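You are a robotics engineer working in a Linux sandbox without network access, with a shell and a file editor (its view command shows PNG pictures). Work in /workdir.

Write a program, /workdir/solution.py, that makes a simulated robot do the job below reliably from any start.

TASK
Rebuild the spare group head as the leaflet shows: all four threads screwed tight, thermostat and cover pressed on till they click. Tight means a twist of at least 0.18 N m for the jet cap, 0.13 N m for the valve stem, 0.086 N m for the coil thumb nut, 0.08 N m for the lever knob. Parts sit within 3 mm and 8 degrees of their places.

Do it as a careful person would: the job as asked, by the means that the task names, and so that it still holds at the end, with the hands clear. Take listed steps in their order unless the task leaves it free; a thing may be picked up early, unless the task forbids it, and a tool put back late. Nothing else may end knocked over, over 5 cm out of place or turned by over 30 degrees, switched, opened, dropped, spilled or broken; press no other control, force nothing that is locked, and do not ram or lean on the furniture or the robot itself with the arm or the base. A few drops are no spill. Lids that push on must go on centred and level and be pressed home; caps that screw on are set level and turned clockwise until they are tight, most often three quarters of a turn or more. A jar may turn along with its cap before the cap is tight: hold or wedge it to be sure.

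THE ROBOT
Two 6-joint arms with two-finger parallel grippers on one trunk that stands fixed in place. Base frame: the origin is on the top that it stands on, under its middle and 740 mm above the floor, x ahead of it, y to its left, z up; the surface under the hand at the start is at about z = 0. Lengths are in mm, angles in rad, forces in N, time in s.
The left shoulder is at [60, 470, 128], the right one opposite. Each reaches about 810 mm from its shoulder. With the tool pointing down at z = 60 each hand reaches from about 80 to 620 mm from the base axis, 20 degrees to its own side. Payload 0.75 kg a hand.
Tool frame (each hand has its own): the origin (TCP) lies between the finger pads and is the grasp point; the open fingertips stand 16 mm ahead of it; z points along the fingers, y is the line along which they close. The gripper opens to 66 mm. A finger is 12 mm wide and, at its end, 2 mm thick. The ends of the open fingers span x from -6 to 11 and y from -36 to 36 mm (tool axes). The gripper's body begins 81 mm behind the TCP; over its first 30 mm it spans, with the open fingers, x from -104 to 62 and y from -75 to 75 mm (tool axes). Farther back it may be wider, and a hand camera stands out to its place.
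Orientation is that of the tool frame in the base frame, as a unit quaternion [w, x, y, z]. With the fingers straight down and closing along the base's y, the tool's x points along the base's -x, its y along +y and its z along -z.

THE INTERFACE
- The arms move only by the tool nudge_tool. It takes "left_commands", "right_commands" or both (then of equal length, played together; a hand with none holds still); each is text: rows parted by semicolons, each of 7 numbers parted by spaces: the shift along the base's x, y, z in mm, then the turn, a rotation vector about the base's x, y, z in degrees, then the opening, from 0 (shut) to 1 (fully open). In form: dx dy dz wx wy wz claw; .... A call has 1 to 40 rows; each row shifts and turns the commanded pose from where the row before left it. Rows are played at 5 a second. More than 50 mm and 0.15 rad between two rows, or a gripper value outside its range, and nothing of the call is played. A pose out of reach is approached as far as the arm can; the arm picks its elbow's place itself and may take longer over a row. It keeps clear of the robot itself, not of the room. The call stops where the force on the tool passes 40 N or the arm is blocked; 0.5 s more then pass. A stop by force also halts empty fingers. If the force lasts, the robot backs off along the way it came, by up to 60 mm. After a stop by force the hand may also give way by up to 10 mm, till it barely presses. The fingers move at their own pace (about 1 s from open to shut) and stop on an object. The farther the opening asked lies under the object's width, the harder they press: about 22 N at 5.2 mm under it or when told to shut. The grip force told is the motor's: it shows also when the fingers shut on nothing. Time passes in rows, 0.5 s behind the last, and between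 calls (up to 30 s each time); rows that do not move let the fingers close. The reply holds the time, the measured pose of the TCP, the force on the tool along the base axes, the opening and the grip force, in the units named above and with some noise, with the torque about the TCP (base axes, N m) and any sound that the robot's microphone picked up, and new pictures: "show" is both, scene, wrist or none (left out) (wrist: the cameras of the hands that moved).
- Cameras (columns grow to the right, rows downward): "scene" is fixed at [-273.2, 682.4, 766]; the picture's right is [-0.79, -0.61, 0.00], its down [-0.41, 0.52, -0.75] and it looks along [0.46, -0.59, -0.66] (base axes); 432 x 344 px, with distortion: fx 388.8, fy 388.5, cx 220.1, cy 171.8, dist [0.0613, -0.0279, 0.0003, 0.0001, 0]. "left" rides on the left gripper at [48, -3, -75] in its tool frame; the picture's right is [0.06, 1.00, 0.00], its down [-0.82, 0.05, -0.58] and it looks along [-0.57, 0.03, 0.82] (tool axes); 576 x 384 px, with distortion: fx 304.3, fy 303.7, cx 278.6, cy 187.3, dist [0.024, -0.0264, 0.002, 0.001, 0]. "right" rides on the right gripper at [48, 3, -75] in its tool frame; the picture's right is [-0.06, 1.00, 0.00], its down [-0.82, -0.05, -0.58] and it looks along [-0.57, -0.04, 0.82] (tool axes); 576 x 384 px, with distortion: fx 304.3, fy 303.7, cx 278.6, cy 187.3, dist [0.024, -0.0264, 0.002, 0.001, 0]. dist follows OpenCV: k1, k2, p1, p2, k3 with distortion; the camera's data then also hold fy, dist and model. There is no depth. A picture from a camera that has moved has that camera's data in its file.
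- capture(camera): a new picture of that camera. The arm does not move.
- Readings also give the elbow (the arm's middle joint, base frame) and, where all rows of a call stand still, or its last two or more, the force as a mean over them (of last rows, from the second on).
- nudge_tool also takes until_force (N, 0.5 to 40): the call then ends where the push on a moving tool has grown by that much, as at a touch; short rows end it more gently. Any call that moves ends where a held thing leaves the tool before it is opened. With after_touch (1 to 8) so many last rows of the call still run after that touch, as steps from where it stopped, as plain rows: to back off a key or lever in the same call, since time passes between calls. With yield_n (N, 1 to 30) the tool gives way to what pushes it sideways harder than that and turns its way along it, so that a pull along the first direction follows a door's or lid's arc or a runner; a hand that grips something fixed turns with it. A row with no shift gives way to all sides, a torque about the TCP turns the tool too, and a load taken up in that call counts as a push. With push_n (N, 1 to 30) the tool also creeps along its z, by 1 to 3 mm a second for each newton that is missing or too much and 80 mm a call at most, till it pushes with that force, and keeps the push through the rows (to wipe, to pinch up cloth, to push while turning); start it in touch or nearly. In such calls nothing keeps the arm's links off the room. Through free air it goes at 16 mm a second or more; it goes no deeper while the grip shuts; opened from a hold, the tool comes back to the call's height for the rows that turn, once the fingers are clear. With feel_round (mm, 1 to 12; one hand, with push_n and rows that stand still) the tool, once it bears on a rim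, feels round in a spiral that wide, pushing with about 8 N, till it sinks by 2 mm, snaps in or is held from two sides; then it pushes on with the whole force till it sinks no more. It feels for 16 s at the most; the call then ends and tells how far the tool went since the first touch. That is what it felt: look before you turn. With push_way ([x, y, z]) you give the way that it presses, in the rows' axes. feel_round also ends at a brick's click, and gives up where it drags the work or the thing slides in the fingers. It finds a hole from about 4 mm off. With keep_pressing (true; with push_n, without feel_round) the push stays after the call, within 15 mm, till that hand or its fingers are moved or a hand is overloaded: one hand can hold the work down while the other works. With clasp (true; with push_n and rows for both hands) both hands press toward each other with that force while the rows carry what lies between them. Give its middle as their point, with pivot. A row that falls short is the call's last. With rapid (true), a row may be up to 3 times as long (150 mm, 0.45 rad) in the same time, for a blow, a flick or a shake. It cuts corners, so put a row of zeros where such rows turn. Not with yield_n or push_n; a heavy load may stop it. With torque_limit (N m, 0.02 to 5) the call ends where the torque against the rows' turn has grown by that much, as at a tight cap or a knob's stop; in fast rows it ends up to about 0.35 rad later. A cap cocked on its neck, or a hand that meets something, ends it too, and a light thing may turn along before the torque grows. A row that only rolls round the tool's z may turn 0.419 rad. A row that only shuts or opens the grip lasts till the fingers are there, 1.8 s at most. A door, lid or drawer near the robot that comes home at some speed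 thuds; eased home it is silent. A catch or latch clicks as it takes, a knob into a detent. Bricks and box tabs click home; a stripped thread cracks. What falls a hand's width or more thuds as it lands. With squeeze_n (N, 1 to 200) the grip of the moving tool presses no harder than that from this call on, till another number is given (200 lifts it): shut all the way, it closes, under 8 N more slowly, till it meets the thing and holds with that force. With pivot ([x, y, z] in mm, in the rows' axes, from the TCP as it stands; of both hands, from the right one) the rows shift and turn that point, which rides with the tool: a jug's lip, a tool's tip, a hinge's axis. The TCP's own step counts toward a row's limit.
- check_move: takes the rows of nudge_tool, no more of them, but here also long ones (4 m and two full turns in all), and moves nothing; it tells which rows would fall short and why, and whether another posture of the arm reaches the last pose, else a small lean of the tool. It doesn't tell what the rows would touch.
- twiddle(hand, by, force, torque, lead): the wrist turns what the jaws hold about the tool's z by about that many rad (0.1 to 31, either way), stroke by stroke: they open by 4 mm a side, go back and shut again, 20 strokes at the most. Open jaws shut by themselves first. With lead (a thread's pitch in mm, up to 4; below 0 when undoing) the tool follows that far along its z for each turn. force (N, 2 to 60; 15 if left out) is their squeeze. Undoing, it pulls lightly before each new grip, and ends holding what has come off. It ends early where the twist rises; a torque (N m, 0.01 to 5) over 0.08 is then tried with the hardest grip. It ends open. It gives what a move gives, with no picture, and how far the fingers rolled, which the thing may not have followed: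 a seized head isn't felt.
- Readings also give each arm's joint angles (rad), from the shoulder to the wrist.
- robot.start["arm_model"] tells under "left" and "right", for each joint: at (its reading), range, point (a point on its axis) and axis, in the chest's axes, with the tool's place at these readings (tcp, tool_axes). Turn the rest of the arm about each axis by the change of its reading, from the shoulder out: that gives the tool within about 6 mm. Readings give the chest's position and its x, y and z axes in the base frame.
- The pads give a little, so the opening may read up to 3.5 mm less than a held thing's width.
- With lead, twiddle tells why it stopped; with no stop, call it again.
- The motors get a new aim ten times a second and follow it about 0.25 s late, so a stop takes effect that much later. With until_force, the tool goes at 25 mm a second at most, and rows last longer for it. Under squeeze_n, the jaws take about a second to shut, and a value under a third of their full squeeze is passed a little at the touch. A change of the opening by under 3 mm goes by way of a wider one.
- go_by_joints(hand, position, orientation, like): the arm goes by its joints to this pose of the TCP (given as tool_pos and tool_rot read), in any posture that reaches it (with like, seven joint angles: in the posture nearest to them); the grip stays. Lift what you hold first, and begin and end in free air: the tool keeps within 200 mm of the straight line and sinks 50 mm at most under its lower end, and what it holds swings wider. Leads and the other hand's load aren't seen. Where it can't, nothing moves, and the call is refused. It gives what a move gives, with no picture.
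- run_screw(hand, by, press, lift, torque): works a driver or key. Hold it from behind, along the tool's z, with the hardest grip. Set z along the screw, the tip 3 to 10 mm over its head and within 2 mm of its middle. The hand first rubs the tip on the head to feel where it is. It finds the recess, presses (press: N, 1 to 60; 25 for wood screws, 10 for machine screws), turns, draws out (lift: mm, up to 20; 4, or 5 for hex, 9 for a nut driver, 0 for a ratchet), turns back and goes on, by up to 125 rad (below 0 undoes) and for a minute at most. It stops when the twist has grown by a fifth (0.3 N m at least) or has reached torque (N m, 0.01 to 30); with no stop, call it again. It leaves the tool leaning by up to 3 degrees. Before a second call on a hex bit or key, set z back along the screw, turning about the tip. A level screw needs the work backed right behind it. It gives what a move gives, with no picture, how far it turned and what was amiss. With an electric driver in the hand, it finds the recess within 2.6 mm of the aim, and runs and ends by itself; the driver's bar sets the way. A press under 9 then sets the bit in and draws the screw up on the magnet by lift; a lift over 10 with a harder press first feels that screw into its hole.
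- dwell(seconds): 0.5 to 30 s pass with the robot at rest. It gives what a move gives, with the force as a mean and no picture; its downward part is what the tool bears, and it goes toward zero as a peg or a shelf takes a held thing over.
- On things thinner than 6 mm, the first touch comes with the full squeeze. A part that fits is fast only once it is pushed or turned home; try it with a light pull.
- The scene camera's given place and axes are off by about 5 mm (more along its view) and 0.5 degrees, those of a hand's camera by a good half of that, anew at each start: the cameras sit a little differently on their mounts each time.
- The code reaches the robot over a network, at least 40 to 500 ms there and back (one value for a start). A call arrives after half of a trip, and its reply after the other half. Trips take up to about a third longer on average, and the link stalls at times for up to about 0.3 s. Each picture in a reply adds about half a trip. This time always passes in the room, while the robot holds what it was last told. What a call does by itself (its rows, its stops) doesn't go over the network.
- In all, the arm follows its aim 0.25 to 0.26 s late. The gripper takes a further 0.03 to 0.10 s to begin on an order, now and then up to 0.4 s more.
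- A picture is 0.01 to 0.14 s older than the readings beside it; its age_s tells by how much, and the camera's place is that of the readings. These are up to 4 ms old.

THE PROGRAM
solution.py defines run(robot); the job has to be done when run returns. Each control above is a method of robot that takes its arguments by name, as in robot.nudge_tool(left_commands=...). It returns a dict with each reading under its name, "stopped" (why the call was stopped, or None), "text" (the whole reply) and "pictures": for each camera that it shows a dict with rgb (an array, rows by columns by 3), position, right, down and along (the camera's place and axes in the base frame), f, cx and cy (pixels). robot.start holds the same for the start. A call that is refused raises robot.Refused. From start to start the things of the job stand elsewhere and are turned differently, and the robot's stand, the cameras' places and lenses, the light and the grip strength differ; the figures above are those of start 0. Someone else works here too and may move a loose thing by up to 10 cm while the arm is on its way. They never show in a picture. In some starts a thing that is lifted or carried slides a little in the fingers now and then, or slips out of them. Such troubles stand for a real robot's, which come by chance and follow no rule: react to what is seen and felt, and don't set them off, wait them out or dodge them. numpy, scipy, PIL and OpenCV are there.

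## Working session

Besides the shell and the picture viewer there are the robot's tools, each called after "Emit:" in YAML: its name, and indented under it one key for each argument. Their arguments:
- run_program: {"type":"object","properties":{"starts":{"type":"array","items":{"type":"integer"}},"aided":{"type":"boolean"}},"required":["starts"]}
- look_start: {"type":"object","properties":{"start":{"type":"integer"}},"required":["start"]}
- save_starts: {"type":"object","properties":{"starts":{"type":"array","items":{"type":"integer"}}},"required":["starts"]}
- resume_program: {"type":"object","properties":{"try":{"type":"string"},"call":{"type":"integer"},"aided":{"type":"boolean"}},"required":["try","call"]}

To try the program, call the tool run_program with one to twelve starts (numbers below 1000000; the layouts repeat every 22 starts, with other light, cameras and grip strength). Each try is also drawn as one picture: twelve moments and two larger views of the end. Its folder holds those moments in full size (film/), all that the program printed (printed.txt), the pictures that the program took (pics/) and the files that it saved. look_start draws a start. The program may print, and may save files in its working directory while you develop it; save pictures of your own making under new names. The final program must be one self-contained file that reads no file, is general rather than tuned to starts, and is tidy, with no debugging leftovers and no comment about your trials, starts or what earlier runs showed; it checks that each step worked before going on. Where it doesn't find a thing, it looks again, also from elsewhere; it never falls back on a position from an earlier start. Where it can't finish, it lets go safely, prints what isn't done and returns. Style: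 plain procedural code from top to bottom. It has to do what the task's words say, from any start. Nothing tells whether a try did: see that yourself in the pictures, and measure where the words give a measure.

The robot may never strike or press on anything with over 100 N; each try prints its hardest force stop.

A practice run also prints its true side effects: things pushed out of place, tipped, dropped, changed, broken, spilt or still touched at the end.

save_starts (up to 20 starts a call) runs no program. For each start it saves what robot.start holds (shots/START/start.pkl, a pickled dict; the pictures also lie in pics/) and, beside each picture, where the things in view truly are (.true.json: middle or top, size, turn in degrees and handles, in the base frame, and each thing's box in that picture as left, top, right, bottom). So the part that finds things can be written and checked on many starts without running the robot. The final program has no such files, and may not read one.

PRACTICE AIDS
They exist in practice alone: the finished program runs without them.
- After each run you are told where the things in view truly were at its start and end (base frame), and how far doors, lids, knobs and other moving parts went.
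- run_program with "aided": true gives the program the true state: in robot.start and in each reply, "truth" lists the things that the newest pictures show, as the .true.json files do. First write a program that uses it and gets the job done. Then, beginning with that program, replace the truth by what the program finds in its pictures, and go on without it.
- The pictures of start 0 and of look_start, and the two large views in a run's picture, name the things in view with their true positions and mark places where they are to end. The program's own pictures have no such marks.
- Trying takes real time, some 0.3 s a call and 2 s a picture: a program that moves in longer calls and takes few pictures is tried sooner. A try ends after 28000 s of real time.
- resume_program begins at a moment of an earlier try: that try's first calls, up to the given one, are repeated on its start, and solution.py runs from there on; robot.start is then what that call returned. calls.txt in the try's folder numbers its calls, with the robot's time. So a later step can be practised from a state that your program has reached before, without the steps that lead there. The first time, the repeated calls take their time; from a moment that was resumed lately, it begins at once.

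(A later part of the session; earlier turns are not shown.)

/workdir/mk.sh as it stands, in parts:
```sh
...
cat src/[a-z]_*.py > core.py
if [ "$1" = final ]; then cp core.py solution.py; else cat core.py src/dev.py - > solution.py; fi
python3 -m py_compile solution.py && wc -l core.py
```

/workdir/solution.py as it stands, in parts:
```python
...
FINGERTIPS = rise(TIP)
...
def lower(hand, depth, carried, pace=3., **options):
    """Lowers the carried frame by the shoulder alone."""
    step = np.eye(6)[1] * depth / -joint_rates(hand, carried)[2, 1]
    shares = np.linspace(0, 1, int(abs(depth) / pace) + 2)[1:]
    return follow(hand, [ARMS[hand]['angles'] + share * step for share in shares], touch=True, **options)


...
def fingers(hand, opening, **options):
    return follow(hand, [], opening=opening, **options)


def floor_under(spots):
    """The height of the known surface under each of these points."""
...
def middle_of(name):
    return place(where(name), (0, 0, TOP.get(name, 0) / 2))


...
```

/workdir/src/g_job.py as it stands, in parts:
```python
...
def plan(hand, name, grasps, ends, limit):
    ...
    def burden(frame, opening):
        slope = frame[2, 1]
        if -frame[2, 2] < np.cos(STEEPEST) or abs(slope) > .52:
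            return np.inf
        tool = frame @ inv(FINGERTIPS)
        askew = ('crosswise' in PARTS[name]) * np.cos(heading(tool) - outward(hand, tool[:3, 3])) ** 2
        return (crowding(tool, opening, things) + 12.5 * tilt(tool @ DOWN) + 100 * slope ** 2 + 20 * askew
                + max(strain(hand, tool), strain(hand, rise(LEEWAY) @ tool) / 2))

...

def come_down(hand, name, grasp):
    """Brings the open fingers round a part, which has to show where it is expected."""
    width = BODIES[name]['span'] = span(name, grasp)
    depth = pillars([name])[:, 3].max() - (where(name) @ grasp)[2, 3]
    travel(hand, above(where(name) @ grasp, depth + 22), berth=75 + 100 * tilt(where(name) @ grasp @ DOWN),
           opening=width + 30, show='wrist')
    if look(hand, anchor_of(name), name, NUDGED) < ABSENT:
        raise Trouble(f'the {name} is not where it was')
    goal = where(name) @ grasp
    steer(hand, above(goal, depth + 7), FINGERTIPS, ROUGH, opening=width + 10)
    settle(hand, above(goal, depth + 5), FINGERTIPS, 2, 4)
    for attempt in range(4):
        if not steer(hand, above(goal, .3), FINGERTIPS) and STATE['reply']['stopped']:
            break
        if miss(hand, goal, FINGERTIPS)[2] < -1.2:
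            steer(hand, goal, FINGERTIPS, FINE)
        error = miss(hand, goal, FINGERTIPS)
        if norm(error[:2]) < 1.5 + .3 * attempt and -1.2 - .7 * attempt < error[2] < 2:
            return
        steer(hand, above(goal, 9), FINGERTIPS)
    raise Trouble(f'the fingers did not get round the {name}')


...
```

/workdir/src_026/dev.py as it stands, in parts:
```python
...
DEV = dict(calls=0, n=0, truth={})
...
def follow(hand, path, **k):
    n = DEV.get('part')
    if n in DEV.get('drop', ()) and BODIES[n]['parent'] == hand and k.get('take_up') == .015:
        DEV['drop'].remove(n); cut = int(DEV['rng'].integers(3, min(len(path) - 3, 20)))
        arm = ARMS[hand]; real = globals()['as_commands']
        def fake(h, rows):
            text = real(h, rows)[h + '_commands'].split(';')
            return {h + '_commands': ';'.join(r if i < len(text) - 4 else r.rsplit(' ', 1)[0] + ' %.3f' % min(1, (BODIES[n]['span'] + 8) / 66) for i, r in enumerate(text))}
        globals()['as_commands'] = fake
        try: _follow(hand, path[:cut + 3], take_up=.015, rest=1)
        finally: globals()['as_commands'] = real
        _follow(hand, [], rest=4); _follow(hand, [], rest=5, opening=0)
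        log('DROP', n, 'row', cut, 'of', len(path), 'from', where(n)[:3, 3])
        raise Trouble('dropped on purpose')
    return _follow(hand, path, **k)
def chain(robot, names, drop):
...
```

```bash
cd /workdir; for r in 88 94; do echo "-- $r"; grep -B9 "fingers missed\|slipped out" runs/027_start$r/log.txt | grep -v "^--\|shows\|==" | sed 's/\[\[.*//; s/\.[0-9]\{8,\}//' | cut -c1-165; done | head -44; for r in 90 93 96; do echo "-- $r"; grep -B6 "slipped out" runs/027_start$r/log.txt | tail -7| cut -c1-165; done; grep -h "LOOK.*washer [0-9./]* \[" runs/027*/log.txt | sed 's/.*washer [0-9./]* \[//; s/\].*//' | awk '{print $3}' | sort -n | awk '{a[NR]=$1} END{print a[1],a[int(NR*.1)],a[int(NR/2)],a[int(NR*.9)],a[NR]}'
```

```text
-- 88
  grasp turn -45 lean 0 checks 1 swing 0
## TRIAL 1 True
  154 l TR t298 z39.6 err  0.57 -0.70  2.49 rot -0.2 -0.0  0.2 lead +++--- w51.4 F[-0.4, -0.3, 1.7]
 LOOK 32 call 154 washer 0.76/100
  155 l st t300 z24.6 err  0.03 -0.08  0.29 rot  0.2  0.2 -0.5 lead +++--+ w31.2 F[0.5, -0.4, 1.3]
  156 l st t302 z13.8 err  0.19 -0.54 -0.29 rot  0.1  0.1 -0.3 lead +++--+ w31.2 F[0.2, -0.6, 2.0]
  157 fingers 0.0 -> 0.0 F21.4
## Trouble: the fingers missed the washer  call 157 t303
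 LOOK 45 call 169 washer 0.69/101
  170 l st t396 z20.7 err -1.05 -0.09 -0.82 rot -0.2 -0.1  0.1 lead ++0-0- w30.9 F[0.4, 0.0, 1.6]
  171 l st t397 z10.3 err  0.56 -0.25 -0.38 rot -0.1 -0.2 -0.1 lead +++-00 w30.9 F[0.2, -0.8, 1.2]
  172 fingers 0.0 -> 19.4 F30.6
  173 l st t400 z27.6 err -1.18  1.99 -1.27 rot  0.1  0.5 -0.3 lead 0---0+ w19.4 F[0.6, 0.3, -1.4]
## q6 57
   ! 174 nudge_tool {'show': 'wrist'} stopped in row 11 (left hand): the held thing left the tool; the commanded pose is now the measured one | heard: thud
## Trouble: it slipped out of the fingers  call 174 t403
-- 94
  grasp turn -45 lean 0 checks 1 swing -0
## TRIAL 1 True
  135 l TR t278 z32.4 err  0.81 -1.00  1.40 rot -0.0 -0.2  0.4 lead 0+++-- w50.5 F[0.9, 1.0, 1.3]
 LOOK 24 call 135 washer 0.90/67
  136 l st t280 z18.0 err -0.01 -0.17  1.67 rot -0.1 -0.3  0.3 lead -+++-- w30.6 F[0.3, -0.6, 1.1]
  137 l st t282 z9.9 err  0.25 -0.15  0.32 rot  0.2  0.0  0.4 lead -+++-- w30.6 F[0.3, -0.3, 2.1]
  138 fingers 0.0 -> 0.0 F15.8
## Trouble: the fingers missed the washer  call 138 t283
  grasp turn -15 lean 0 checks 7 swing 0
## TRIAL 2 False
  150 l TR t378 z34.4 err  0.86 -0.90  0.89 rot -0.1 -0.5 -0.0 lead -+++-- w51.0 F[0.8, 0.0, 1.8]
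 LOOK 37 call 150 washer 0.46/102
  151 l st t380 z19.4 err -0.69  0.64  0.42 rot  0.0 -0.1  0.4 lead -+++-- w30.6 F[0.5, -0.3, 1.9]
  152 l st t382 z9.9 err -0.78  0.46  0.42 rot  0.1  0.0 -0.0 lead ++++-- w30.6 F[0.8, -0.2, 1.9]
  153 fingers 0.0 -> 0.2 F16.3
## Trouble: the fingers missed the washer  call 153 t383
-- 90
  279 l st t502 z9.5 err -0.25 -0.07 -0.08 rot  0.0 -0.2 -0.2 lead -++000 w31.0 F[0.4, -0.7, 2.0]
  280 fingers 0.0 -> 19.2 F33.7
  281 l st t504 z27.2 err -0.98  1.05 -2.27 rot  0.4  0.4  0.4 lead ---0+- w19.2 F[0.7, 0.3, -3.0]
## q6 57
== insert left washer  call 281  t 504
   ! 282 nudge_tool {'show': 'wrist'} stopped in row 11 (left hand): the held thing left the tool; the commanded pose is now the measured one | heard: thud
## Trouble: it slipped out of the fingers  call 282 t507
-- 93
  252 l st t528 z10.4 err -0.46  0.28 -0.14 rot -0.1  0.5 -0.2 lead -++--+ w31.2 F[-0.2, -0.5, 2.4]
  253 fingers 0.0 -> 20.5 F33.0
  254 l st t530 z27.5 err -1.04  1.18 -1.52 rot  0.4  0.3  0.1 lead ---0+- w20.5 F[1.0, -0.3, -2.1]
## q6 44
== insert left washer  call 254  t 530
   ! 255 nudge_tool {'show': 'wrist'} stopped in row 10 (left hand): the held thing left the tool; the commanded pose is now the measured one | 
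## Trouble: it slipped out of the fingers  call 255 t532
-- 96
  174 l st t374 z133.0 err  0.88 -0.99  2.44 rot -0.0 -0.0 -0.2 lead --+0-+ w19.5 F[1.8, -4.7, 1.5]
 LOOK 33 call 174 head 0.58/540 washer 0.65/101 [ 2.99 -0.13 15.98] [-0.6   0.01]
    truth thick washer [-23.08   1.53 136.  ] tilt 0 yaw -93.0 [134.0, 138.0] est [-24.89   0.92 137.36] {}
    shows 0.23 (0.24)
  175 l st t377 z131.0 err -1.44 -1.30  1.49 rot  0.1 -0.0 -0.3 lead 0-+0-+ w19.5 F[0.9, -4.1, -0.6]
   ! 178 nudge_tool {} stopped in row 2 (left hand): the held thing left the tool; the commanded pose is now the measured one | 
## Trouble: it slipped out of the fingers  call 178 t382
13.08 14.92 15.79 16.57 17.73
```

```bash
cd /workdir; python3 - <<'E'
def sub(p,a,b):
    s=open(p).read(); assert s.count(a)==1,(p,a,s.count(a)); open(p,'w').write(s.replace(a,b))
sub('src/g_job.py',"""    come_down(hand, name, grasp)
    fingers(hand, 0, squeeze_n=200)
""","""    come_down(hand, name, grasp)
    if anchor == name and middle_of(name)[2] < floor_under(middle_of(name)[None])[0] + 7.5:
        lower(hand, 2.5, FINGERTIPS)  # for a low part, the fingertips are set down on the surface
    fingers(hand, 0, squeeze_n=200)
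""")
sub('src/g_job.py',"+ 20 * askew","+ 30 * askew")
sub('src/dev.py',"cut = int(DEV['rng'].integers(3, min(len(path) - 3, 20)))","cut = int(DEV['rng'].integers(min(6, len(path) - 4), min(len(path) - 3, 17)))")
E
cat > mkdrop.sh <<'E'
#!/bin/bash
./mk.sh <<'F'
def script(robot):
    k = int(os.getcwd().split('start')[-1]) if 'start' in os.getcwd() else 2
    names = ['jet seal*,jet*,strainer*,jet cap*', 'valve seal*,plunger*,spring*,valve stem*', 'first heater*,second heater*,thermostat*,probe*',
             'valve stem,coil*,washer*,thumb nut*', 'valve stem*,jacket*,lever knob*,cover*', 'jet*,strainer*,plunger*,spring*,thermostat*'][k % 6].split(',')
    chain(robot, [n.strip('*') for n in names], [n.strip('*') for n in names if '*' in n])
F
sed -i 's/for _ in range(20):/for _ in range(8):/' solution.py
E
chmod +x mkdrop.sh; ./mkdrop.sh; OPENBLAS_NUM_THREADS=1 timeout 200 python3 fake.py; grep "^##\|END\|Error" /tmp/fk/log.txt | head -20 | cut -c1-120; rm -rf src_028; cp -r src src_028
```

```text
1756 core.py
Traceback (most recent call last):
  File "<string>", line 1853, in run
  File "<string>", line 1889, in script
  File "<string>", line 1877, in chain
ValueError: invalid literal for int() with base 10: '/tmp/fk'

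ValueError: invalid literal for int() with base 10: '/tmp/fk'
Traceback (most recent call last):
  File "/workdir/fake.py", line 27, in <module>
    G["run"](R())
    ~~~~~~~~^^^^^
  File "<string>", line 1856, in run
KeyError: 'reply'
```

```bash
cd /workdir; sed -i 's#/tmp/fk#/tmp/fk_start2#g' fake.py; OPENBLAS_NUM_THREADS=1 timeout 200 python3 fake.py | tail -3; grep "^##\|END\|Error" /tmp/fk_start2/log.txt | head -20 | cut -c1-120
```

```text
second heater: dropped on purpose
thermostat: dropped on purpose
probe: dropped on purpose
## Trouble: dropped on purpose  call 11 t12
## DONE first heater t32
## Trouble: dropped on purpose  call 42 t42
## DONE second heater t62
## Trouble: dropped on purpose  call 74 t71
## DONE thermostat t91
## Trouble: dropped on purpose  call 109 t101
## DONE probe t122
END calls 136 clock 124.40000000000123 cpu 23.630251553
```

Emit:
run_program:
  starts: [98,99,100,101,102,103,104,105,106,107,114,115]
  aided: true

```text
start 98: the program ran to its end; ended at 1727 s after 390 calls; force stops 0; side effects: none; picture: runs/028_start98/film.png
truly, at the start (base frame, mm): spare group head middle [153.0, -15.0, 50.0], turned -91.0 degrees; red seal middle [12.0, 239.0, 17.0], turned -90.0 degrees; red seal middle [12.0, 187.0, 17.0], turned -90.0 degrees; brass jet middle [12.0, 291.0, 19.0], turned -90.0 degrees; mesh strainer middle [12.0, 343.0, 16.0], turned -90.0 degrees; valve plunger middle [68.0, 291.0, 25.0], turned -90.0 degrees; valve spring middle [68.0, 239.0, 15.0], turned -90.0 degrees; heater cartridge middle [124.0, 343.0, 27.0], turned -90.0 degrees; heater cartridge middle [124.0, 291.0, 27.0], turned -90.0 degrees; temperature probe middle [124.0, 239.0, 28.0], turned -90.0 degrees; solenoid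 coil middle [190.0, 333.0, 24.0], turned -90.0 degrees; thick washer middle [190.0, 270.0, 17.0], turned -90.0 degrees; chrome jacket middle [223.0, -248.0, 48.0], turned -93.0 degrees; jet cap middle [68.0, 343.0, 23.0], turned -90.0 degrees; valve stem middle [68.0, 187.0, 38.0], turned -90.0 degrees; safety thermostat middle [124.0, 187.0, 18.0], turned -90.0 degrees
truly, at the end (base frame, mm): spare group head middle [153.0, -15.0, 50.0], turned -91.0 degrees; red seal middle [9.0, 244.0, 17.0], turned -90.0 degrees; red seal middle [9.0, 192.0, 17.0], turned -90.0 degrees; brass jet middle [9.0, 296.0, 19.0], turned -90.0 degrees; mesh strainer middle [8.0, 348.0, 16.0], turned -90.0 degrees; valve plunger middle [65.0, 296.0, 25.0], turned -89.0 degrees; valve spring middle [65.0, 244.0, 15.0], turned -90.0 degrees; heater cartridge middle [172.0, 60.0, 17.0], turned 34.0 degrees; heater cartridge middle [191.0, -13.0, 82.0], turned -96.0 degrees; temperature probe middle [115.0, 19.0, 83.0], turned 45.0 degrees; solenoid coil middle [186.0, 339.0, 24.0], turned -90.0 degrees; thick washer middle [187.0, 276.0, 17.0], turned -90.0 degrees; chrome jacket middle [223.0, -248.0, 48.0], turned -93.0 degrees; jet cap middle [64.0, 348.0, 23.0], turned -89.0 degrees; valve stem middle [65.0, 192.0, 38.0], turned -89.0 degrees; safety thermostat middle [116.0, -13.0, 72.0], turned 15.0 degrees
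first heater: dropped on purpose
second heater: dropped on purpose
thermostat: dropped on purpose
probe: dropped on purpose

start 99: the program ran to its end; ended at 689 s after 277 calls; force stops 0; side effects: none; picture: runs/028_start99/film.png
truly, at the start (base frame, mm): spare group head middle [149.0, 33.0, 50.0], turned -100.0 degrees; red seal middle [10.0, 235.0, 17.0], turned -90.0 degrees; red seal middle [11.0, 183.0, 17.0], turned -90.0 degrees; brass jet middle [10.0, 287.0, 19.0], turned -90.0 degrees; mesh strainer middle [9.0, 339.0, 16.0], turned -90.0 degrees; valve plunger middle [66.0, 288.0, 25.0], turned -90.0 degrees; valve spring middle [66.0, 236.0, 15.0], turned -90.0 degrees; heater cartridge middle [121.0, 340.0, 27.0], turned -90.0 degrees; heater cartridge middle [122.0, 288.0, 27.0], turned -90.0 degrees; temperature probe middle [122.0, 236.0, 28.0], turned -90.0 degrees; solenoid coil middle [187.0, 331.0, 24.0], turned -90.0 degrees; thick washer middle [188.0, 268.0, 17.0], turned -90.0 degrees; chrome jacket middle [213.0, -249.0, 48.0], turned -93.0 degrees; jet cap middle [65.0, 340.0, 23.0], turned -90.0 degrees; valve stem middle [67.0, 184.0, 38.0], turned -90.0 degrees; safety thermostat middle [123.0, 184.0, 18.0], turned -90.0 degrees
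truly, at the end (base frame, mm): spare group head middle [149.0, 33.0, 50.0], turned -100.0 degrees; red seal middle [11.0, 233.0, 17.0], turned -90.0 degrees; red seal middle [11.0, 181.0, 17.0], turned -90.0 degrees; brass jet middle [11.0, 285.0, 19.0], turned -90.0 degrees; mesh strainer middle [11.0, 337.0, 16.0], turned -90.0 degrees; valve plunger middle [67.0, 285.0, 25.0], turned -90.0 degrees; valve spring middle [67.0, 233.0, 15.0], turned -90.0 degrees; heater cartridge middle [123.0, 337.0, 27.0], turned -90.0 degrees; heater cartridge middle [123.0, 285.0, 27.0], turned -90.0 degrees; temperature probe middle [123.0, 233.0, 28.0], turned -90.0 degrees; solenoid coil middle [157.0, 76.0, 96.0], turned -6.0 degrees; thick washer middle [156.0, 76.0, 114.0], turned -112.0 degrees; chrome jacket middle [213.0, -249.0, 48.0], turned -93.0 degrees; jet cap middle [67.0, 337.0, 23.0], turned -90.0 degrees; valve stem middle [156.0, 76.0, 96.0], turned -96.0 degrees; safety thermostat middle [123.0, 181.0, 18.0], turned -90.0 degrees
coil: dropped on purpose
washer: dropped on purpose
thumb nut: dropped on purpose

start 100: the program ran to its end; ended at 2559 s after 696 calls; force stops 5, the hardest at 45 N; side effects: none; picture: runs/028_start100/film.png
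truly, at the start (base frame, mm): spare group head middle [165.0, 27.0, 50.0], turned -102.0 degrees; red seal middle [12.0, 239.0, 17.0], turned -90.0 degrees; red seal middle [12.0, 187.0, 17.0], turned -90.0 degrees; brass jet middle [12.0, 291.0, 19.0], turned -90.0 degrees; mesh strainer middle [12.0, 343.0, 16.0], turned -90.0 degrees; valve plunger middle [68.0, 291.0, 25.0], turned -90.0 degrees; valve spring middle [68.0, 239.0, 15.0], turned -90.0 degrees; heater cartridge middle [124.0, 343.0, 27.0], turned -90.0 degrees; heater cartridge middle [124.0, 291.0, 27.0], turned -90.0 degrees; temperature probe middle [124.0, 239.0, 28.0], turned -90.0 degrees; solenoid coil middle [190.0, 333.0, 24.0], turned -90.0 degrees; thick washer middle [190.0, 270.0, 17.0], turned -90.0 degrees; chrome jacket middle [221.0, -249.0, 48.0], turned -94.0 degrees; jet cap middle [68.0, 343.0, 23.0], turned -90.0 degrees; valve stem middle [68.0, 187.0, 38.0], turned -90.0 degrees; safety thermostat middle [124.0, 187.0, 18.0], turned -90.0 degrees
truly, at the end (base frame, mm): spare group head middle [165.0, 28.0, 50.0], turned -102.0 degrees; red seal middle [12.0, 239.0, 17.0], turned -90.0 degrees; red seal middle [12.0, 187.0, 17.0], turned -90.0 degrees; brass jet middle [12.0, 291.0, 19.0], turned -90.0 degrees; mesh strainer middle [12.0, 343.0, 16.0], turned -90.0 degrees; valve plunger middle [68.0, 291.0, 25.0], turned -90.0 degrees; valve spring middle [68.0, 239.0, 15.0], turned -90.0 degrees; heater cartridge middle [124.0, 343.0, 27.0], turned -90.0 degrees; heater cartridge middle [124.0, 291.0, 27.0], turned -90.0 degrees; temperature probe middle [124.0, 239.0, 28.0], turned -90.0 degrees; solenoid coil middle [190.0, 333.0, 24.0], turned -90.0 degrees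; thick washer middle [190.0, 270.0, 17.0], turned -90.0 degrees; chrome jacket middle [132.0, -107.0, 58.0], turned -11.0 degrees; jet cap middle [68.0, 343.0, 23.0], turned -90.0 degrees; valve stem middle [174.0, 71.0, 96.0], turned -105.0 degrees; safety thermostat middle [124.0, 187.0, 18.0], turned -90.0 degrees
valve stem: dropped on purpose
jacket: dropped on purpose
jacket: the fingers missed the jacket
jacket: the fingers missed the jacket
jacket: the fingers did not get round the jacket
jacket: the fingers missed the jacket
jacket: the right hand did not get there
jacket: the fingers missed the jacket
jacket: the fingers missed the jacket
lever knob: dropped on purpose
jacket: the fingers missed the jacket
jacket: the right hand did not get there
jacket: the fingers missed the jacket
jacket: the fingers did not get round the jacket
jacket: the fingers missed the jacket
jacket: the fingers missed the jacket
jacket: the fingers missed the jacket
jacket: the fingers missed the jacket

start 101: the program ran to its end; ended at 2757 s after 585 calls; force stops 0; side effects: none; picture: runs/028_start101/film.png
truly, at the start (base frame, mm): spare group head middle [157.0, -18.0, 50.0], turned -96.0 degrees; red seal middle [14.0, 235.0, 17.0], turned -89.0 degrees; red seal middle [16.0, 183.0, 17.0], turned -89.0 degrees; brass jet middle [13.0, 287.0, 19.0], turned -89.0 degrees; mesh strainer middle [12.0, 339.0, 16.0], turned -89.0 degrees; valve plunger middle [69.0, 288.0, 25.0], turned -89.0 degrees; valve spring middle [70.0, 236.0, 15.0], turned -89.0 degrees; heater cartridge middle [124.0, 341.0, 27.0], turned -89.0 degrees; heater cartridge middle [125.0, 289.0, 27.0], turned -89.0 degrees; temperature probe middle [126.0, 237.0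, 28.0], turned -89.0 degrees; solenoid coil middle [191.0, 333.0, 24.0], turned -89.0 degrees; thick washer middle [192.0, 270.0, 17.0], turned -89.0 degrees; chrome jacket middle [220.0, -245.0, 48.0], turned -90.0 degrees; jet cap middle [68.0, 340.0, 23.0], turned -89.0 degrees; valve stem middle [72.0, 184.0, 38.0], turned -89.0 degrees; safety thermostat middle [128.0, 185.0, 18.0], turned -89.0 degrees
truly, at the end (base frame, mm): spare group head middle [157.0, -18.0, 50.0], turned -96.0 degrees; red seal middle [14.0, 237.0, 17.0], turned -89.0 degrees; red seal middle [15.0, 185.0, 17.0], turned -89.0 degrees; mesh strainer middle [156.0, -30.0, 82.0], turned -20.0 degrees; valve plunger middle [149.0, 64.0, 16.0], turned -160.0 degrees; valve spring middle [70.0, 237.0, 15.0], turned -89.0 degrees; heater cartridge middle [125.0, 342.0, 27.0], turned -89.0 degrees; heater cartridge middle [125.0, 290.0, 27.0], turned -89.0 degrees; temperature probe middle [126.0, 238.0, 28.0], turned -89.0 degrees; solenoid coil middle [191.0, 333.0, 24.0], turned -89.0 degrees; thick washer middle [192.0, 270.0, 17.0], turned -89.0 degrees; chrome jacket middle [220.0, -245.0, 48.0], turned -90.0 degrees; jet cap middle [69.0, 341.0, 23.0], turned -89.0 degrees; valve stem middle [71.0, 185.0, 38.0], turned -89.0 degrees; safety thermostat middle [121.0, -13.0, 72.0], turned -81.0 degrees; coil thumb nut middle [193.0, 210.0, 14.0], turned -89.0 degrees
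jet: dropped on purpose
strainer: dropped on purpose
plunger: dropped on purpose
thermostat: dropped on purpose

start 102: the program ran to its end; ended at 1034 s after 307 calls; force stops 0; side effects: none; picture: runs/028_start102/film.png
truly, at the start (base frame, mm): spare group head middle [167.0, -13.0, 50.0], turned -82.0 degrees; red seal middle [12.0, 239.0, 17.0], turned -90.0 degrees; red seal middle [12.0, 187.0, 17.0], turned -90.0 degrees; brass jet middle [12.0, 291.0, 19.0], turned -90.0 degrees; mesh strainer middle [12.0, 343.0, 16.0], turned -90.0 degrees; valve plunger middle [68.0, 291.0, 25.0], turned -90.0 degrees; valve spring middle [68.0, 239.0, 15.0], turned -90.0 degrees; heater cartridge middle [124.0, 343.0, 27.0], turned -90.0 degrees; heater cartridge middle [124.0, 291.0, 27.0], turned -90.0 degrees; temperature probe middle [124.0, 239.0, 28.0], turned -90.0 degrees; solenoid coil middle [190.0, 333.0, 24.0], turned -90.0 degrees; thick washer middle [190.0, 270.0, 17.0], turned -90.0 degrees; chrome jacket middle [224.0, -258.0, 48.0], turned -93.0 degrees; jet cap middle [68.0, 343.0, 23.0], turned -90.0 degrees; valve stem middle [68.0, 187.0, 38.0], turned -90.0 degrees; safety thermostat middle [124.0, 187.0, 18.0], turned -90.0 degrees
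truly, at the end (base frame, mm): spare group head middle [167.0, -13.0, 50.0], turned -82.0 degrees; red seal middle [168.0, -23.0, 64.0], turned 33.0 degrees; red seal middle [11.0, 190.0, 17.0], turned -91.0 degrees; valve plunger middle [68.0, 293.0, 25.0], turned -90.0 degrees; valve spring middle [68.0, 241.0, 15.0], turned -90.0 degrees; heater cartridge middle [125.0, 345.0, 27.0], turned -91.0 degrees; heater cartridge middle [124.0, 293.0, 27.0], turned -91.0 degrees; temperature probe middle [124.0, 241.0, 28.0], turned -91.0 degrees; solenoid coil middle [191.0, 334.0, 24.0], turned -91.0 degrees; thick washer middle [190.0, 271.0, 17.0], turned -91.0 degrees; chrome jacket middle [224.0, -258.0, 48.0], turned -93.0 degrees; jet cap middle [168.0, -24.0, 81.0], turned -46.0 degrees; valve stem middle [67.0, 190.0, 38.0], turned -90.0 degrees; safety thermostat middle [133.0, 182.0, 18.0], turned -99.0 degrees; coil thumb nut middle [190.0, 211.0, 14.0], turned -91.0 degrees; group cover middle [67.0, -235.0, 25.0], turned -93.0 degrees
jet seal: dropped on purpose
jet seal: the jet seal is not where it was
jet seal: the left hand did not get there
jet: dropped on purpose
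strainer: dropped on purpose
jet cap: dropped on purpose

start 103: the program ran to its end; ended at 728 s after 266 calls; force stops 0; side effects: none; picture: runs/028_start103/film.png
truly, at the start (base frame, mm): spare group head middle [165.0, 11.0, 50.0], turned -84.0 degrees; red seal middle [12.0, 239.0, 17.0], turned -90.0 degrees; red seal middle [12.0, 187.0, 17.0], turned -90.0 degrees; brass jet middle [12.0, 291.0, 19.0], turned -90.0 degrees; mesh strainer middle [12.0, 343.0, 16.0], turned -90.0 degrees; valve plunger middle [68.0, 291.0, 25.0], turned -90.0 degrees; valve spring middle [68.0, 239.0, 15.0], turned -90.0 degrees; heater cartridge middle [124.0, 343.0, 27.0], turned -90.0 degrees; heater cartridge middle [124.0, 291.0, 27.0], turned -90.0 degrees; temperature probe middle [124.0, 239.0, 28.0], turned -90.0 degrees; solenoid coil middle [190.0, 333.0, 24.0], turned -90.0 degrees; thick washer middle [190.0, 270.0, 17.0], turned -90.0 degrees; chrome jacket middle [220.0, -252.0, 48.0], turned -92.0 degrees; jet cap middle [68.0, 343.0, 23.0], turned -90.0 degrees; valve stem middle [68.0, 187.0, 38.0], turned -90.0 degrees; safety thermostat middle [124.0, 187.0, 18.0], turned -90.0 degrees
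truly, at the end (base frame, mm): spare group head middle [165.0, 11.0, 50.0], turned -84.0 degrees; red seal middle [15.0, 235.0, 17.0], turned -89.0 degrees; red seal middle [160.0, 54.0, 64.0], turned -79.0 degrees; brass jet middle [14.0, 287.0, 19.0], turned -89.0 degrees; mesh strainer middle [13.0, 339.0, 16.0], turned -89.0 degrees; heater cartridge middle [125.0, 341.0, 27.0], turned -89.0 degrees; heater cartridge middle [126.0, 289.0, 27.0], turned -89.0 degrees; temperature probe middle [127.0, 237.0, 28.0], turned -89.0 degrees; solenoid coil middle [192.0, 331.0, 24.0], turned -89.0 degrees; thick washer middle [192.0, 268.0, 17.0], turned -89.0 degrees; chrome jacket middle [220.0, -252.0, 48.0], turned -92.0 degrees; jet cap middle [69.0, 340.0, 23.0], turned -89.0 degrees; valve stem middle [160.0, 54.0, 96.0], turned -104.0 degrees; safety thermostat middle [128.0, 184.0, 18.0], turned -89.0 degrees; coil thumb nut middle [193.0, 208.0, 14.0], turned -89.0 degrees; group cover middle [63.0, -234.0, 25.0], turned -92.0 degrees
valve seal: dropped on purpose
plunger: dropped on purpose
spring: dropped on purpose
valve stem: dropped on purpose

start 104: the program ran to its end; ended at 1457 s after 375 calls; force stops 0; side effects: none; picture: runs/028_start104/film.png
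truly, at the start (base frame, mm): spare group head middle [169.0, 29.0, 50.0], turned -85.0 degrees; red seal middle [12.0, 239.0, 17.0], turned -90.0 degrees; red seal middle [12.0, 187.0, 17.0], turned -90.0 degrees; brass jet middle [12.0, 291.0, 19.0], turned -90.0 degrees; mesh strainer middle [12.0, 343.0, 16.0], turned -90.0 degrees; valve plunger middle [68.0, 291.0, 25.0], turned -90.0 degrees; valve spring middle [68.0, 239.0, 15.0], turned -90.0 degrees; heater cartridge middle [124.0, 343.0, 27.0], turned -90.0 degrees; heater cartridge middle [124.0, 291.0, 27.0], turned -90.0 degrees; temperature probe middle [124.0, 239.0, 28.0], turned -90.0 degrees; solenoid coil middle [190.0, 333.0, 24.0], turned -90.0 degrees; thick washer middle [190.0, 270.0, 17.0], turned -90.0 degrees; chrome jacket middle [221.0, -249.0, 48.0], turned -90.0 degrees; jet cap middle [68.0, 343.0, 23.0], turned -90.0 degrees; valve stem middle [68.0, 187.0, 38.0], turned -90.0 degrees; safety thermostat middle [124.0, 187.0, 18.0], turned -90.0 degrees
truly, at the end (base frame, mm): spare group head middle [169.0, 29.0, 50.0], turned -85.0 degrees; red seal middle [12.0, 241.0, 17.0], turned -89.0 degrees; red seal middle [12.0, 189.0, 17.0], turned -89.0 degrees; brass jet middle [11.0, 293.0, 19.0], turned -89.0 degrees; mesh strainer middle [11.0, 345.0, 16.0], turned -89.0 degrees; valve plunger middle [67.0, 294.0, 25.0], turned -89.0 degrees; valve spring middle [68.0, 242.0, 15.0], turned -89.0 degrees; heater cartridge middle [203.0, 66.0, 82.0], turned 111.0 degrees; heater cartridge middle [206.0, 34.0, 82.0], turned -116.0 degrees; temperature probe middle [128.0, 59.0, 83.0], turned 80.0 degrees; solenoid coil middle [189.0, 336.0, 24.0], turned -90.0 degrees; thick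 washer middle [189.0, 273.0, 17.0], turned -90.0 degrees; chrome jacket middle [221.0, -249.0, 48.0], turned -90.0 degrees; jet cap middle [67.0, 346.0, 23.0], turned -89.0 degrees; valve stem middle [68.0, 190.0, 38.0], turned -89.0 degrees; safety thermostat middle [132.0, 26.0, 72.0], turned 50.0 degrees
first heater: dropped on purpose
first heater: the fingers did not get round the first heater
second heater: dropped on purpose
thermostat: dropped on purpose
thermostat: the fingers missed the thermostat
probe: dropped on purpose

start 105: the program ran to its end; ended at 801 s after 299 calls; force stops 0; side effects: none; picture: runs/028_start105/film.png
truly, at the start (base frame, mm): spare group head middle [161.0, 31.0, 50.0], turned -89.0 degrees; red seal middle [15.0, 237.0, 17.0], turned -91.0 degrees; red seal middle [15.0, 185.0, 17.0], turned -91.0 degrees; brass jet middle [16.0, 289.0, 19.0], turned -91.0 degrees; mesh strainer middle [17.0, 341.0, 16.0], turned -91.0 degrees; valve plunger middle [72.0, 289.0, 25.0], turned -91.0 degrees; valve spring middle [71.0, 237.0, 15.0], turned -91.0 degrees; heater cartridge middle [129.0, 340.0, 27.0], turned -91.0 degrees; heater cartridge middle [128.0, 288.0, 27.0], turned -91.0 degrees; temperature probe middle [127.0, 236.0, 28.0], turned -91.0 degrees; solenoid coil middle [195.0, 329.0, 24.0], turned -91.0 degrees; thick washer middle [194.0, 266.0, 17.0], turned -91.0 degrees; chrome jacket middle [226.0, -255.0, 48.0], turned -93.0 degrees; jet cap middle [73.0, 341.0, 23.0], turned -91.0 degrees; valve stem middle [71.0, 185.0, 38.0], turned -91.0 degrees; safety thermostat middle [127.0, 184.0, 18.0], turned -91.0 degrees
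truly, at the end (base frame, mm): spare group head middle [161.0, 31.0, 50.0], turned -89.0 degrees; red seal middle [15.0, 234.0, 17.0], turned -91.0 degrees; red seal middle [14.0, 182.0, 17.0], turned -91.0 degrees; brass jet middle [16.0, 286.0, 19.0], turned -91.0 degrees; mesh strainer middle [17.0, 338.0, 16.0], turned -91.0 degrees; valve plunger middle [72.0, 285.0, 25.0], turned -91.0 degrees; valve spring middle [71.0, 233.0, 15.0], turned -91.0 degrees; heater cartridge middle [129.0, 336.0, 27.0], turned -91.0 degrees; heater cartridge middle [128.0, 284.0, 27.0], turned -91.0 degrees; temperature probe middle [127.0, 232.0, 28.0], turned -91.0 degrees; solenoid coil middle [160.0, 75.0, 96.0], turned -84.0 degrees; thick washer middle [161.0, 75.0, 114.0], turned -50.0 degrees; chrome jacket middle [226.0, -255.0, 48.0], turned -93.0 degrees; jet cap middle [73.0, 337.0, 23.0], turned -91.0 degrees; valve stem middle [161.0, 75.0, 96.0], turned -98.0 degrees; safety thermostat middle [126.0, 180.0, 18.0], turned -91.0 degrees
coil: dropped on purpose
washer: dropped on purpose
washer: the washer is not where it was
thumb nut: dropped on purpose

start 106: the program ran to its end; ended at 3180 s after 729 calls; force stops 0; side effects: none; picture: runs/028_start106/film.png
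truly, at the start (base frame, mm): spare group head middle [166.0, 16.0, 50.0], turned -97.0 degrees; red seal middle [12.0, 239.0, 17.0], turned -90.0 degrees; red seal middle [12.0, 187.0, 17.0], turned -90.0 degrees; brass jet middle [12.0, 291.0, 19.0], turned -90.0 degrees; mesh strainer middle [12.0, 343.0, 16.0], turned -90.0 degrees; valve plunger middle [68.0, 291.0, 25.0], turned -90.0 degrees; valve spring middle [68.0, 239.0, 15.0], turned -90.0 degrees; heater cartridge middle [124.0, 343.0, 27.0], turned -90.0 degrees; heater cartridge middle [124.0, 291.0, 27.0], turned -90.0 degrees; temperature probe middle [124.0, 239.0, 28.0], turned -90.0 degrees; solenoid coil middle [190.0, 333.0, 24.0], turned -90.0 degrees; thick washer middle [190.0, 270.0, 17.0], turned -90.0 degrees; chrome jacket middle [212.0, -247.0, 48.0], turned -91.0 degrees; jet cap middle [68.0, 343.0, 23.0], turned -90.0 degrees; valve stem middle [68.0, 187.0, 38.0], turned -90.0 degrees; safety thermostat middle [124.0, 187.0, 18.0], turned -90.0 degrees
truly, at the end (base frame, mm): spare group head middle [166.0, 16.0, 50.0], turned -97.0 degrees; red seal middle [12.0, 239.0, 17.0], turned -90.0 degrees; red seal middle [12.0, 187.0, 17.0], turned -90.0 degrees; brass jet middle [12.0, 291.0, 19.0], turned -90.0 degrees; mesh strainer middle [12.0, 343.0, 16.0], turned -90.0 degrees; valve plunger middle [68.0, 291.0, 25.0], turned -90.0 degrees; valve spring middle [68.0, 239.0, 15.0], turned -90.0 degrees; heater cartridge middle [124.0, 343.0, 27.0], turned -90.0 degrees; heater cartridge middle [124.0, 291.0, 27.0], turned -90.0 degrees; temperature probe middle [124.0, 239.0, 28.0], turned -90.0 degrees; solenoid coil middle [190.0, 333.0, 24.0], turned -90.0 degrees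; thick washer middle [190.0, 270.0, 17.0], turned -90.0 degrees; chrome jacket middle [189.0, -37.0, 90.0], turned -89.0 degrees; jet cap middle [68.0, 343.0, 23.0], turned -90.0 degrees; valve stem middle [171.0, 59.0, 96.0], turned -113.0 degrees; safety thermostat middle [124.0, 187.0, 18.0], turned -90.0 degrees
valve stem: dropped on purpose
jacket: dropped on purpose
lever knob: dropped on purpose
lever knob: the head is not where it was
lever knob: the head is not where it was
lever knob: the head is not where it was
lever knob: the head is not where it was
lever knob: the head is not where it was
lever knob: the head is not where it was
lever knob: the head is not where it was

start 107: the program ran to its end; ended at 3538 s after 865 calls; force stops 18, the hardest at 65 N; side effects: none; picture: runs/028_start107/film.png
truly, at the start (base frame, mm): spare group head middle [165.0, 8.0, 50.0], turned -97.0 degrees; red seal middle [12.0, 239.0, 17.0], turned -90.0 degrees; red seal middle [12.0, 187.0, 17.0], turned -90.0 degrees; mesh strainer middle [12.0, 343.0, 16.0], turned -90.0 degrees; valve plunger middle [68.0, 291.0, 25.0], turned -90.0 degrees; heater cartridge middle [124.0, 343.0, 27.0], turned -90.0 degrees; heater cartridge middle [124.0, 291.0, 27.0], turned -90.0 degrees; temperature probe middle [124.0, 239.0, 28.0], turned -90.0 degrees; solenoid coil middle [190.0, 333.0, 24.0], turned -90.0 degrees; thick washer middle [190.0, 270.0, 17.0], turned -90.0 degrees; chrome jacket middle [219.0, -252.0, 48.0], turned -94.0 degrees; jet cap middle [68.0, 343.0, 23.0], turned -90.0 degrees; valve stem middle [68.0, 187.0, 38.0], turned -90.0 degrees; safety thermostat middle [124.0, 187.0, 18.0], turned -90.0 degrees; coil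 thumb nut middle [190.0, 210.0, 14.0], turned -90.0 degrees; group cover middle [62.0, -228.0, 25.0], turned -94.0 degrees
truly, at the end (base frame, mm): spare group head middle [165.0, 8.0, 50.0], turned -97.0 degrees; red seal middle [13.0, 241.0, 17.0], turned -90.0 degrees; red seal middle [13.0, 189.0, 17.0], turned -90.0 degrees; mesh strainer middle [164.0, -4.0, 82.0], turned 25.0 degrees; valve plunger middle [171.0, 52.0, 79.0], turned -52.0 degrees; valve spring middle [171.0, 51.0, 95.0], turned -23.0 degrees; heater cartridge middle [125.0, 344.0, 27.0], turned -90.0 degrees; heater cartridge middle [125.0, 292.0, 27.0], turned -90.0 degrees; temperature probe middle [125.0, 241.0, 28.0], turned -90.0 degrees; solenoid coil middle [191.0, 334.0, 24.0], turned -90.0 degrees; thick washer middle [191.0, 271.0, 17.0], turned -90.0 degrees; chrome jacket middle [219.0, -252.0, 48.0], turned -94.0 degrees; jet cap middle [69.0, 345.0, 23.0], turned -90.0 degrees; valve stem middle [69.0, 189.0, 38.0], turned -90.0 degrees; safety thermostat middle [128.0, 14.0, 72.0], turned -45.0 degrees; coil thumb nut middle [191.0, 211.0, 14.0], turned -90.0 degrees
jet: dropped on purpose
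jet: the jet does not show in its place
strainer: dropped on purpose
strainer: the strainer does not go home
plunger: dropped on purpose
plunger: the fingers did not get round the plunger
plunger: the fingers did not get round the plunger
plunger: the fingers did not get round the plunger
plunger: the fingers did not get round the plunger
plunger: the fingers did not get round the plunger
plunger: the fingers did not get round the plunger
spring: dropped on purpose
thermostat: dropped on purpose

start 114: the program ran to its end; ended at 3802 s after 926 calls; force stops 0; side effects: none; picture: runs/028_start114/film.png
truly, at the start (base frame, mm): spare group head middle [160.0, -15.0, 50.0], turned -88.0 degrees; red seal middle [12.0, 239.0, 17.0], turned -90.0 degrees; red seal middle [12.0, 187.0, 17.0], turned -90.0 degrees; brass jet middle [12.0, 291.0, 19.0], turned -90.0 degrees; mesh strainer middle [12.0, 343.0, 16.0], turned -90.0 degrees; valve plunger middle [68.0, 291.0, 25.0], turned -90.0 degrees; valve spring middle [68.0, 239.0, 15.0], turned -90.0 degrees; heater cartridge middle [124.0, 343.0, 27.0], turned -90.0 degrees; heater cartridge middle [124.0, 291.0, 27.0], turned -90.0 degrees; temperature probe middle [124.0, 239.0, 28.0], turned -90.0 degrees; solenoid coil middle [190.0, 333.0, 24.0], turned -90.0 degrees; thick washer middle [190.0, 270.0, 17.0], turned -90.0 degrees; chrome jacket middle [224.0, -247.0, 48.0], turned -91.0 degrees; jet cap middle [68.0, 343.0, 23.0], turned -90.0 degrees; valve stem middle [68.0, 187.0, 38.0], turned -90.0 degrees; safety thermostat middle [124.0, 187.0, 18.0], turned -90.0 degrees
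truly, at the end (base frame, mm): spare group head middle [160.0, -15.0, 50.0], turned -88.0 degrees; red seal middle [161.0, -26.0, 64.0], turned 83.0 degrees; red seal middle [12.0, 190.0, 17.0], turned -91.0 degrees; valve plunger middle [69.0, 294.0, 25.0], turned -91.0 degrees; valve spring middle [68.0, 242.0, 15.0], turned -91.0 degrees; heater cartridge middle [125.0, 345.0, 27.0], turned -91.0 degrees; heater cartridge middle [125.0, 293.0, 27.0], turned -91.0 degrees; temperature probe middle [124.0, 241.0, 28.0], turned -91.0 degrees; solenoid coil middle [191.0, 335.0, 24.0], turned -91.0 degrees; thick washer middle [191.0, 272.0, 17.0], turned -91.0 degrees; chrome jacket middle [224.0, -247.0, 48.0], turned -91.0 degrees; jet cap middle [163.0, -28.0, 89.0], turned -124.0 degrees; valve stem middle [68.0, 190.0, 38.0], turned -90.0 degrees; safety thermostat middle [124.0, 189.0, 18.0], turned -91.0 degrees; coil thumb nut middle [190.0, 212.0, 14.0], turned -91.0 degrees; group cover middle [67.0, -230.0, 25.0], turned -91.0 degrees
jet seal: dropped on purpose
jet: dropped on purpose
jet: the jet does not show in its place
strainer: the left hand did not get there
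strainer: the left hand did not get there
strainer: the left hand did not get there
strainer: the left hand did not get there
strainer: dropped on purpose
jet cap: dropped on purpose
jet cap: the jet cap does not show in its place
jet cap: the jet cap does not show in its place
jet cap: the strainer is no longer in its place

start 115: the program ran to its end; ended at 830 s after 271 calls; force stops 0; side effects: none; picture: runs/028_start115/film.png
truly, at the start (base frame, mm): spare group head middle [167.0, -7.0, 50.0], turned -101.0 degrees; red seal middle [9.0, 246.0, 17.0], turned -91.0 degrees; red seal middle [8.0, 194.0, 17.0], turned -91.0 degrees; mesh strainer middle [11.0, 350.0, 16.0], turned -91.0 degrees; valve plunger middle [66.0, 296.0, 25.0], turned -91.0 degrees; heater cartridge middle [123.0, 347.0, 27.0], turned -91.0 degrees; heater cartridge middle [122.0, 295.0, 27.0], turned -91.0 degrees; temperature probe middle [121.0, 243.0, 28.0], turned -91.0 degrees; solenoid coil middle [189.0, 336.0, 24.0], turned -91.0 degrees; thick washer middle [188.0, 273.0, 17.0], turned -91.0 degrees; chrome jacket middle [233.0, -248.0, 48.0], turned -90.0 degrees; jet cap middle [67.0, 348.0, 23.0], turned -91.0 degrees; valve stem middle [64.0, 192.0, 38.0], turned -91.0 degrees; safety thermostat middle [120.0, 191.0, 18.0], turned -91.0 degrees; coil thumb nut middle [186.0, 213.0, 14.0], turned -91.0 degrees; group cover middle [75.0, -236.0, 25.0], turned -90.0 degrees
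truly, at the end (base frame, mm): spare group head middle [167.0, -7.0, 50.0], turned -101.0 degrees; red seal middle [8.0, 247.0, 17.0], turned -91.0 degrees; red seal middle [175.0, 37.0, 64.0], turned -101.0 degrees; mesh strainer middle [11.0, 351.0, 16.0], turned -91.0 degrees; heater cartridge middle [123.0, 348.0, 27.0], turned -91.0 degrees; heater cartridge middle [121.0, 296.0, 27.0], turned -91.0 degrees; temperature probe middle [119.0, 245.0, 28.0], turned -93.0 degrees; solenoid coil middle [188.0, 336.0, 24.0], turned -91.0 degrees; thick washer middle [187.0, 273.0, 17.0], turned -91.0 degrees; chrome jacket middle [233.0, -248.0, 48.0], turned -90.0 degrees; jet cap middle [67.0, 349.0, 23.0], turned -91.0 degrees; valve stem middle [176.0, 36.0, 96.0], turned -113.0 degrees; safety thermostat middle [155.0, 249.0, 18.0], turned -86.0 degrees; coil thumb nut middle [185.0, 213.0, 14.0], turned -91.0 degrees; group cover middle [75.0, -236.0, 25.0], turned -90.0 degrees; lever knob middle [255.0, 212.0, 27.0], turned -91.0 degrees
valve seal: dropped on purpose
plunger: dropped on purpose
spring: dropped on purpose
valve stem: dropped on purpose
```

```bash
cd /workdir; python3 dv.py 028_start{98,101,107,114} | cut -c1-1100
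```

```text
--- 028_start98
  g15 12 9 0 | DROP 9 of 18 | l far 0.30 [141,198,8]/1 | l near 0.34 [141,198,8]/1 T[145,197,27]/0 | g-45 0 7 0 | DONE first heater t194
  g30 12 1 -0 | DROP 15 of 19 | Unfinished: the second heater is nowhere to be seen  call 147 t1129
  g45 0 75 0 | DROP 11 of 16 | l far 0.17 [108,140,20]/180 | l near 0.36 [108,140,19]/179 T[111,138,10]/180 | gnone left 6 | g-105 135 1 60 | SETDOWN | l far 0.51 [249,322,15]/90 | l near 0.60 [249,322,14]/90 T[249,311,16]/90 | g-180 45 7 -90 | DONE thermostat t1444
  g15 0 1 -0 | DROP 9 of 13 | l far 0.27 [132,129,6]/91 | l near 0.31 [132,130,6]/90 T[144,111,7]/90 | gnone left 6 | g-179 90 1 -22 | SETDOWN | l far 0.22 [232,302,13]/88 | l near 0.23 [232,302,12]/86 T[252,311,14]/90 | g1 40 7 -30 | DONE probe t1721
--- 028_start101
  g-30 0 9 -0 | DROP 9 of 19 | l far 0.33 [53,202,7]/1 | l near 0.39 [52,202,7]/0 T[52,202,19]/0 | g30 12 7 -0 | DONE jet t216
  g-15 12 2 120 | DROP 16 of 26 | l far 0.34 [102,111,0]/1 | l near 0.32 [102,112,0]/1 T[103,112,8]/0 | g30 0 7 -0 | DONE strainer t412
  g15 0 1 0 | DROP 10 of 16 | (2 miss) l far 0.14 [143,84,22]/92 | l near 0.02 [152,55,20]/114 T[149,64,16]/90 | Unfinished: the plunger is nowhere to be seen  call 208 t1416
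  (7 miss) l far 0.07 [320,555,39]/178 | l near -0.23 [306,556,20]/31 T[149,64,16]/90 | Unfinished: the plunger is nowhere to be seen  call 303 t2385
  g45 0 155 0 | DROP 7 of 14 | l far 0.45 [162,176,15]/90 | l near 0.54 [162,176,15]/90 T[162,165,16]/91 | gnone left 6 | g-180 90 1 39 | SETDOWN | l far 0.58 [262,315,15]/89 | l near 0.67 [262,315,15]/89 T[256,307,16]/90 | g-179 40 7 -0 | g30 0 1 0 | DONE thermostat t2751
--- 028_start107
  g30 0 9 0 | DROP 7 of 19 | l far 0.40 [26,262,7]/1 | l near 0.45 [27,262,8]/0 T[30,263,19]/0 | g-30 0 7 -0 | the jet does not show in its place  call 47 t197 | r far 0.19 [162,-2,63]/2 | r near 0.25 [163,-1,64]/1 T[163,-3,74]/0 | DONE jet t278
  g-30 12 7 -0 | DROP 13 of 20 | l far 0.24 [174,192,24]/178 | l near 0.26 [174,192,7]/3 T[176,191,16]/180 | g135 0 7 0 | the strainer does not go home  call 156 t550 | SETDOWN | l far 0.31 [174,190,23]/178 | l near 0.31 [175,190,23]/179 T[176,189,16]/180 | gnone left 6 | g-150 150 1 42 | SETDOWN | l far 0.23 [258,316,16]/90 | l near 0.22 [259,317,15]/89 T[257,307,16]/89 | g-179 45 7 -60 | DONE strainer t809
  g15 0 1 0 | DROP 12 of 16 | (2 miss) l far 0.15 [167,90,17]/101 | l near 0.12 [167,90,16]/99 T[151,90,16]/90 | gnone left 12 | g105 90 1 -27 | FORCE 48 | FORCE 45 | FORCE 45 | the fingers did not get round the plunger  call 243 t1022 | (2 miss) l far 0.14 [166,90,17]/96 | l near 0.10 [167,91,17]/94 T[151,90,16]/90 | l far 0.12 [166,91,18]/96 | l near 0.12 [167,91,16]/90 T[151,90,16]/90 | gnone left 20 | g120 90 1 -113 | FORCE 45 | FORCE 56 | FORCE 44 | the fingers did not get round the plunger  call 273 t1286 | (2 miss) l far 0.12 [167,90,17]/100 | l near 0.11 [167,91,18]/99 T[151,90,16]/90 | gnone left 12 | g105 90 1 -32 | FORCE 46 | FORCE 46 | FORCE 57 | the fingers did not get round the plunger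  call 296 t1474 | (2 miss) l far 0.14 [166,90,16]/94 | l near 0.13 [166,91,17]/93 T[151,90,16]/90 | gnone left 12 | g120 90 1 -113 | FORCE 65 | FORCE 46 | FORCE 48 | the fingers did not get round the plunger  call 319 t1657 | (2 miss) l far 0.11 [167,90,17]/100 | l near 0.08 [167,91,17]/97 T[151,90,16]/90 | gnone left 79 | g120 90 1 -113 | FORCE 48 | FORCE 46 | the fingers did not get rou
  l far 0.14 [264,319,12]/92 | l near 0.08 [263,319,8]/86 T[256,304,14]/90 | g-180 50 7 -30 | g30 0 1 0 | DROP 7 of 12 | l far 0.19 [107,173,9]/1 | l near 0.25 [107,173,8]/1 T[108,172,15]/0 | g-60 12 7 90 | DONE spring t3221
  g45 0 1 -0 | DROP 10 of 15 | l far 0.30 [132,174,17]/88 | l near 0.58 [133,175,15]/90 T[134,164,16]/92 | gnone left 6 | g165 90 1 -133 | SETDOWN | l far 0.57 [242,302,16]/90 | l near 0.65 [242,302,16]/89 T[253,306,16]/90 | g165 40 7 -90 | g0 0 1 -0 | DONE thermostat t3533
--- 028_start114
  g15 0 9 0 | DROP 7 of 17 | l far 0.44 [45,182,11]/24 | l near 0.49 [47,182,12]/24 T[43,184,15]/26 | g-114 0 7 0 | g-124 12 1 0 | DONE jet seal t212
  g-30 0 1 0 | DROP 14 of 20 | l far 0.12 [123,58,34]/175 | l near 0.36 [123,57,9]/2 T[120,59,21]/0 | g-150 22 7 180 | the jet does not show in its place  call 111 t390 | (3 miss) r far 0.04 [162,-29,63]/2 | r near 0.08 [161,-29,63]/2 T[160,-26,74]/0 | DONE jet t1613
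  g-15 12 76 -90 | the left hand did not get there  call 210 t1642 | l far 0.41 [15,344,8]/1 | l near 0.46 [15,344,7]/1 T[13,346,16]/0 | g0 18 8 -120 | the left hand did not get there  call 223 t1738 | l far 0.41 [15,345,8]/1 | l near 0.46 [15,345,8]/1 T[13,346,16]/0 | g0 18 8 -120 | the left hand did not get there  call 236 t1832 | l far 0.40 [15,345,8]/0 | l near 0.47 [15,344,8]/1 T[13,346,16]/0 | g0 18 8 -120 | the left hand did not get there  call 249 t1924 | l far 0.41 [15,344,7]/1 | l near 0.48 [15,345,8]/1 T[13,346,16]/0 | g0 18 8 -120 | DROP 15 of 27 | l far 0.36 [82,133,0]/1 | l near 0.32 [82,133,0]/2 T[82,135,8]/180 | g45 0 7 -0 | g45 0 1 0 | g45 0 1 -0 | Unfinished: the strainer does not go into its place  call 446 t2378
  g15 18 2 90 | DROP 7 of 23 | l far 0.44 [97,307,21]/89 | l near 0.50 [97,307,21]/89 T[110,313,21]/89 | gnone left 6 | g-90 90 1 38 | SETDOWN | l far 0.51 [245,292,21]/90 | l near 0.55 [245,292,21]/90 T[256,304,22]/90 | g0 45 7 -60 | g45 12 1 -0 | the jet cap does not show in its place  call 522 t2680 | r far 0.17 [160,-32,75]/2 | r near 0.16 [161,-32,75]/2 T[161,-30,89]/1 | g15 12 7 0 | the jet cap does not show in its place  call 553 t2818 | r far 0.16 [161,-31,75]/2 | r near 0.17 [161,-31,75]/1 T[161,-29,89]/1 | g15 12 7 -0 | the strainer is no longer in its place  call 573 t2938 | SETDOWN | Unfinished: the strainer is nowhere to be seen  call 676 t3779
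```

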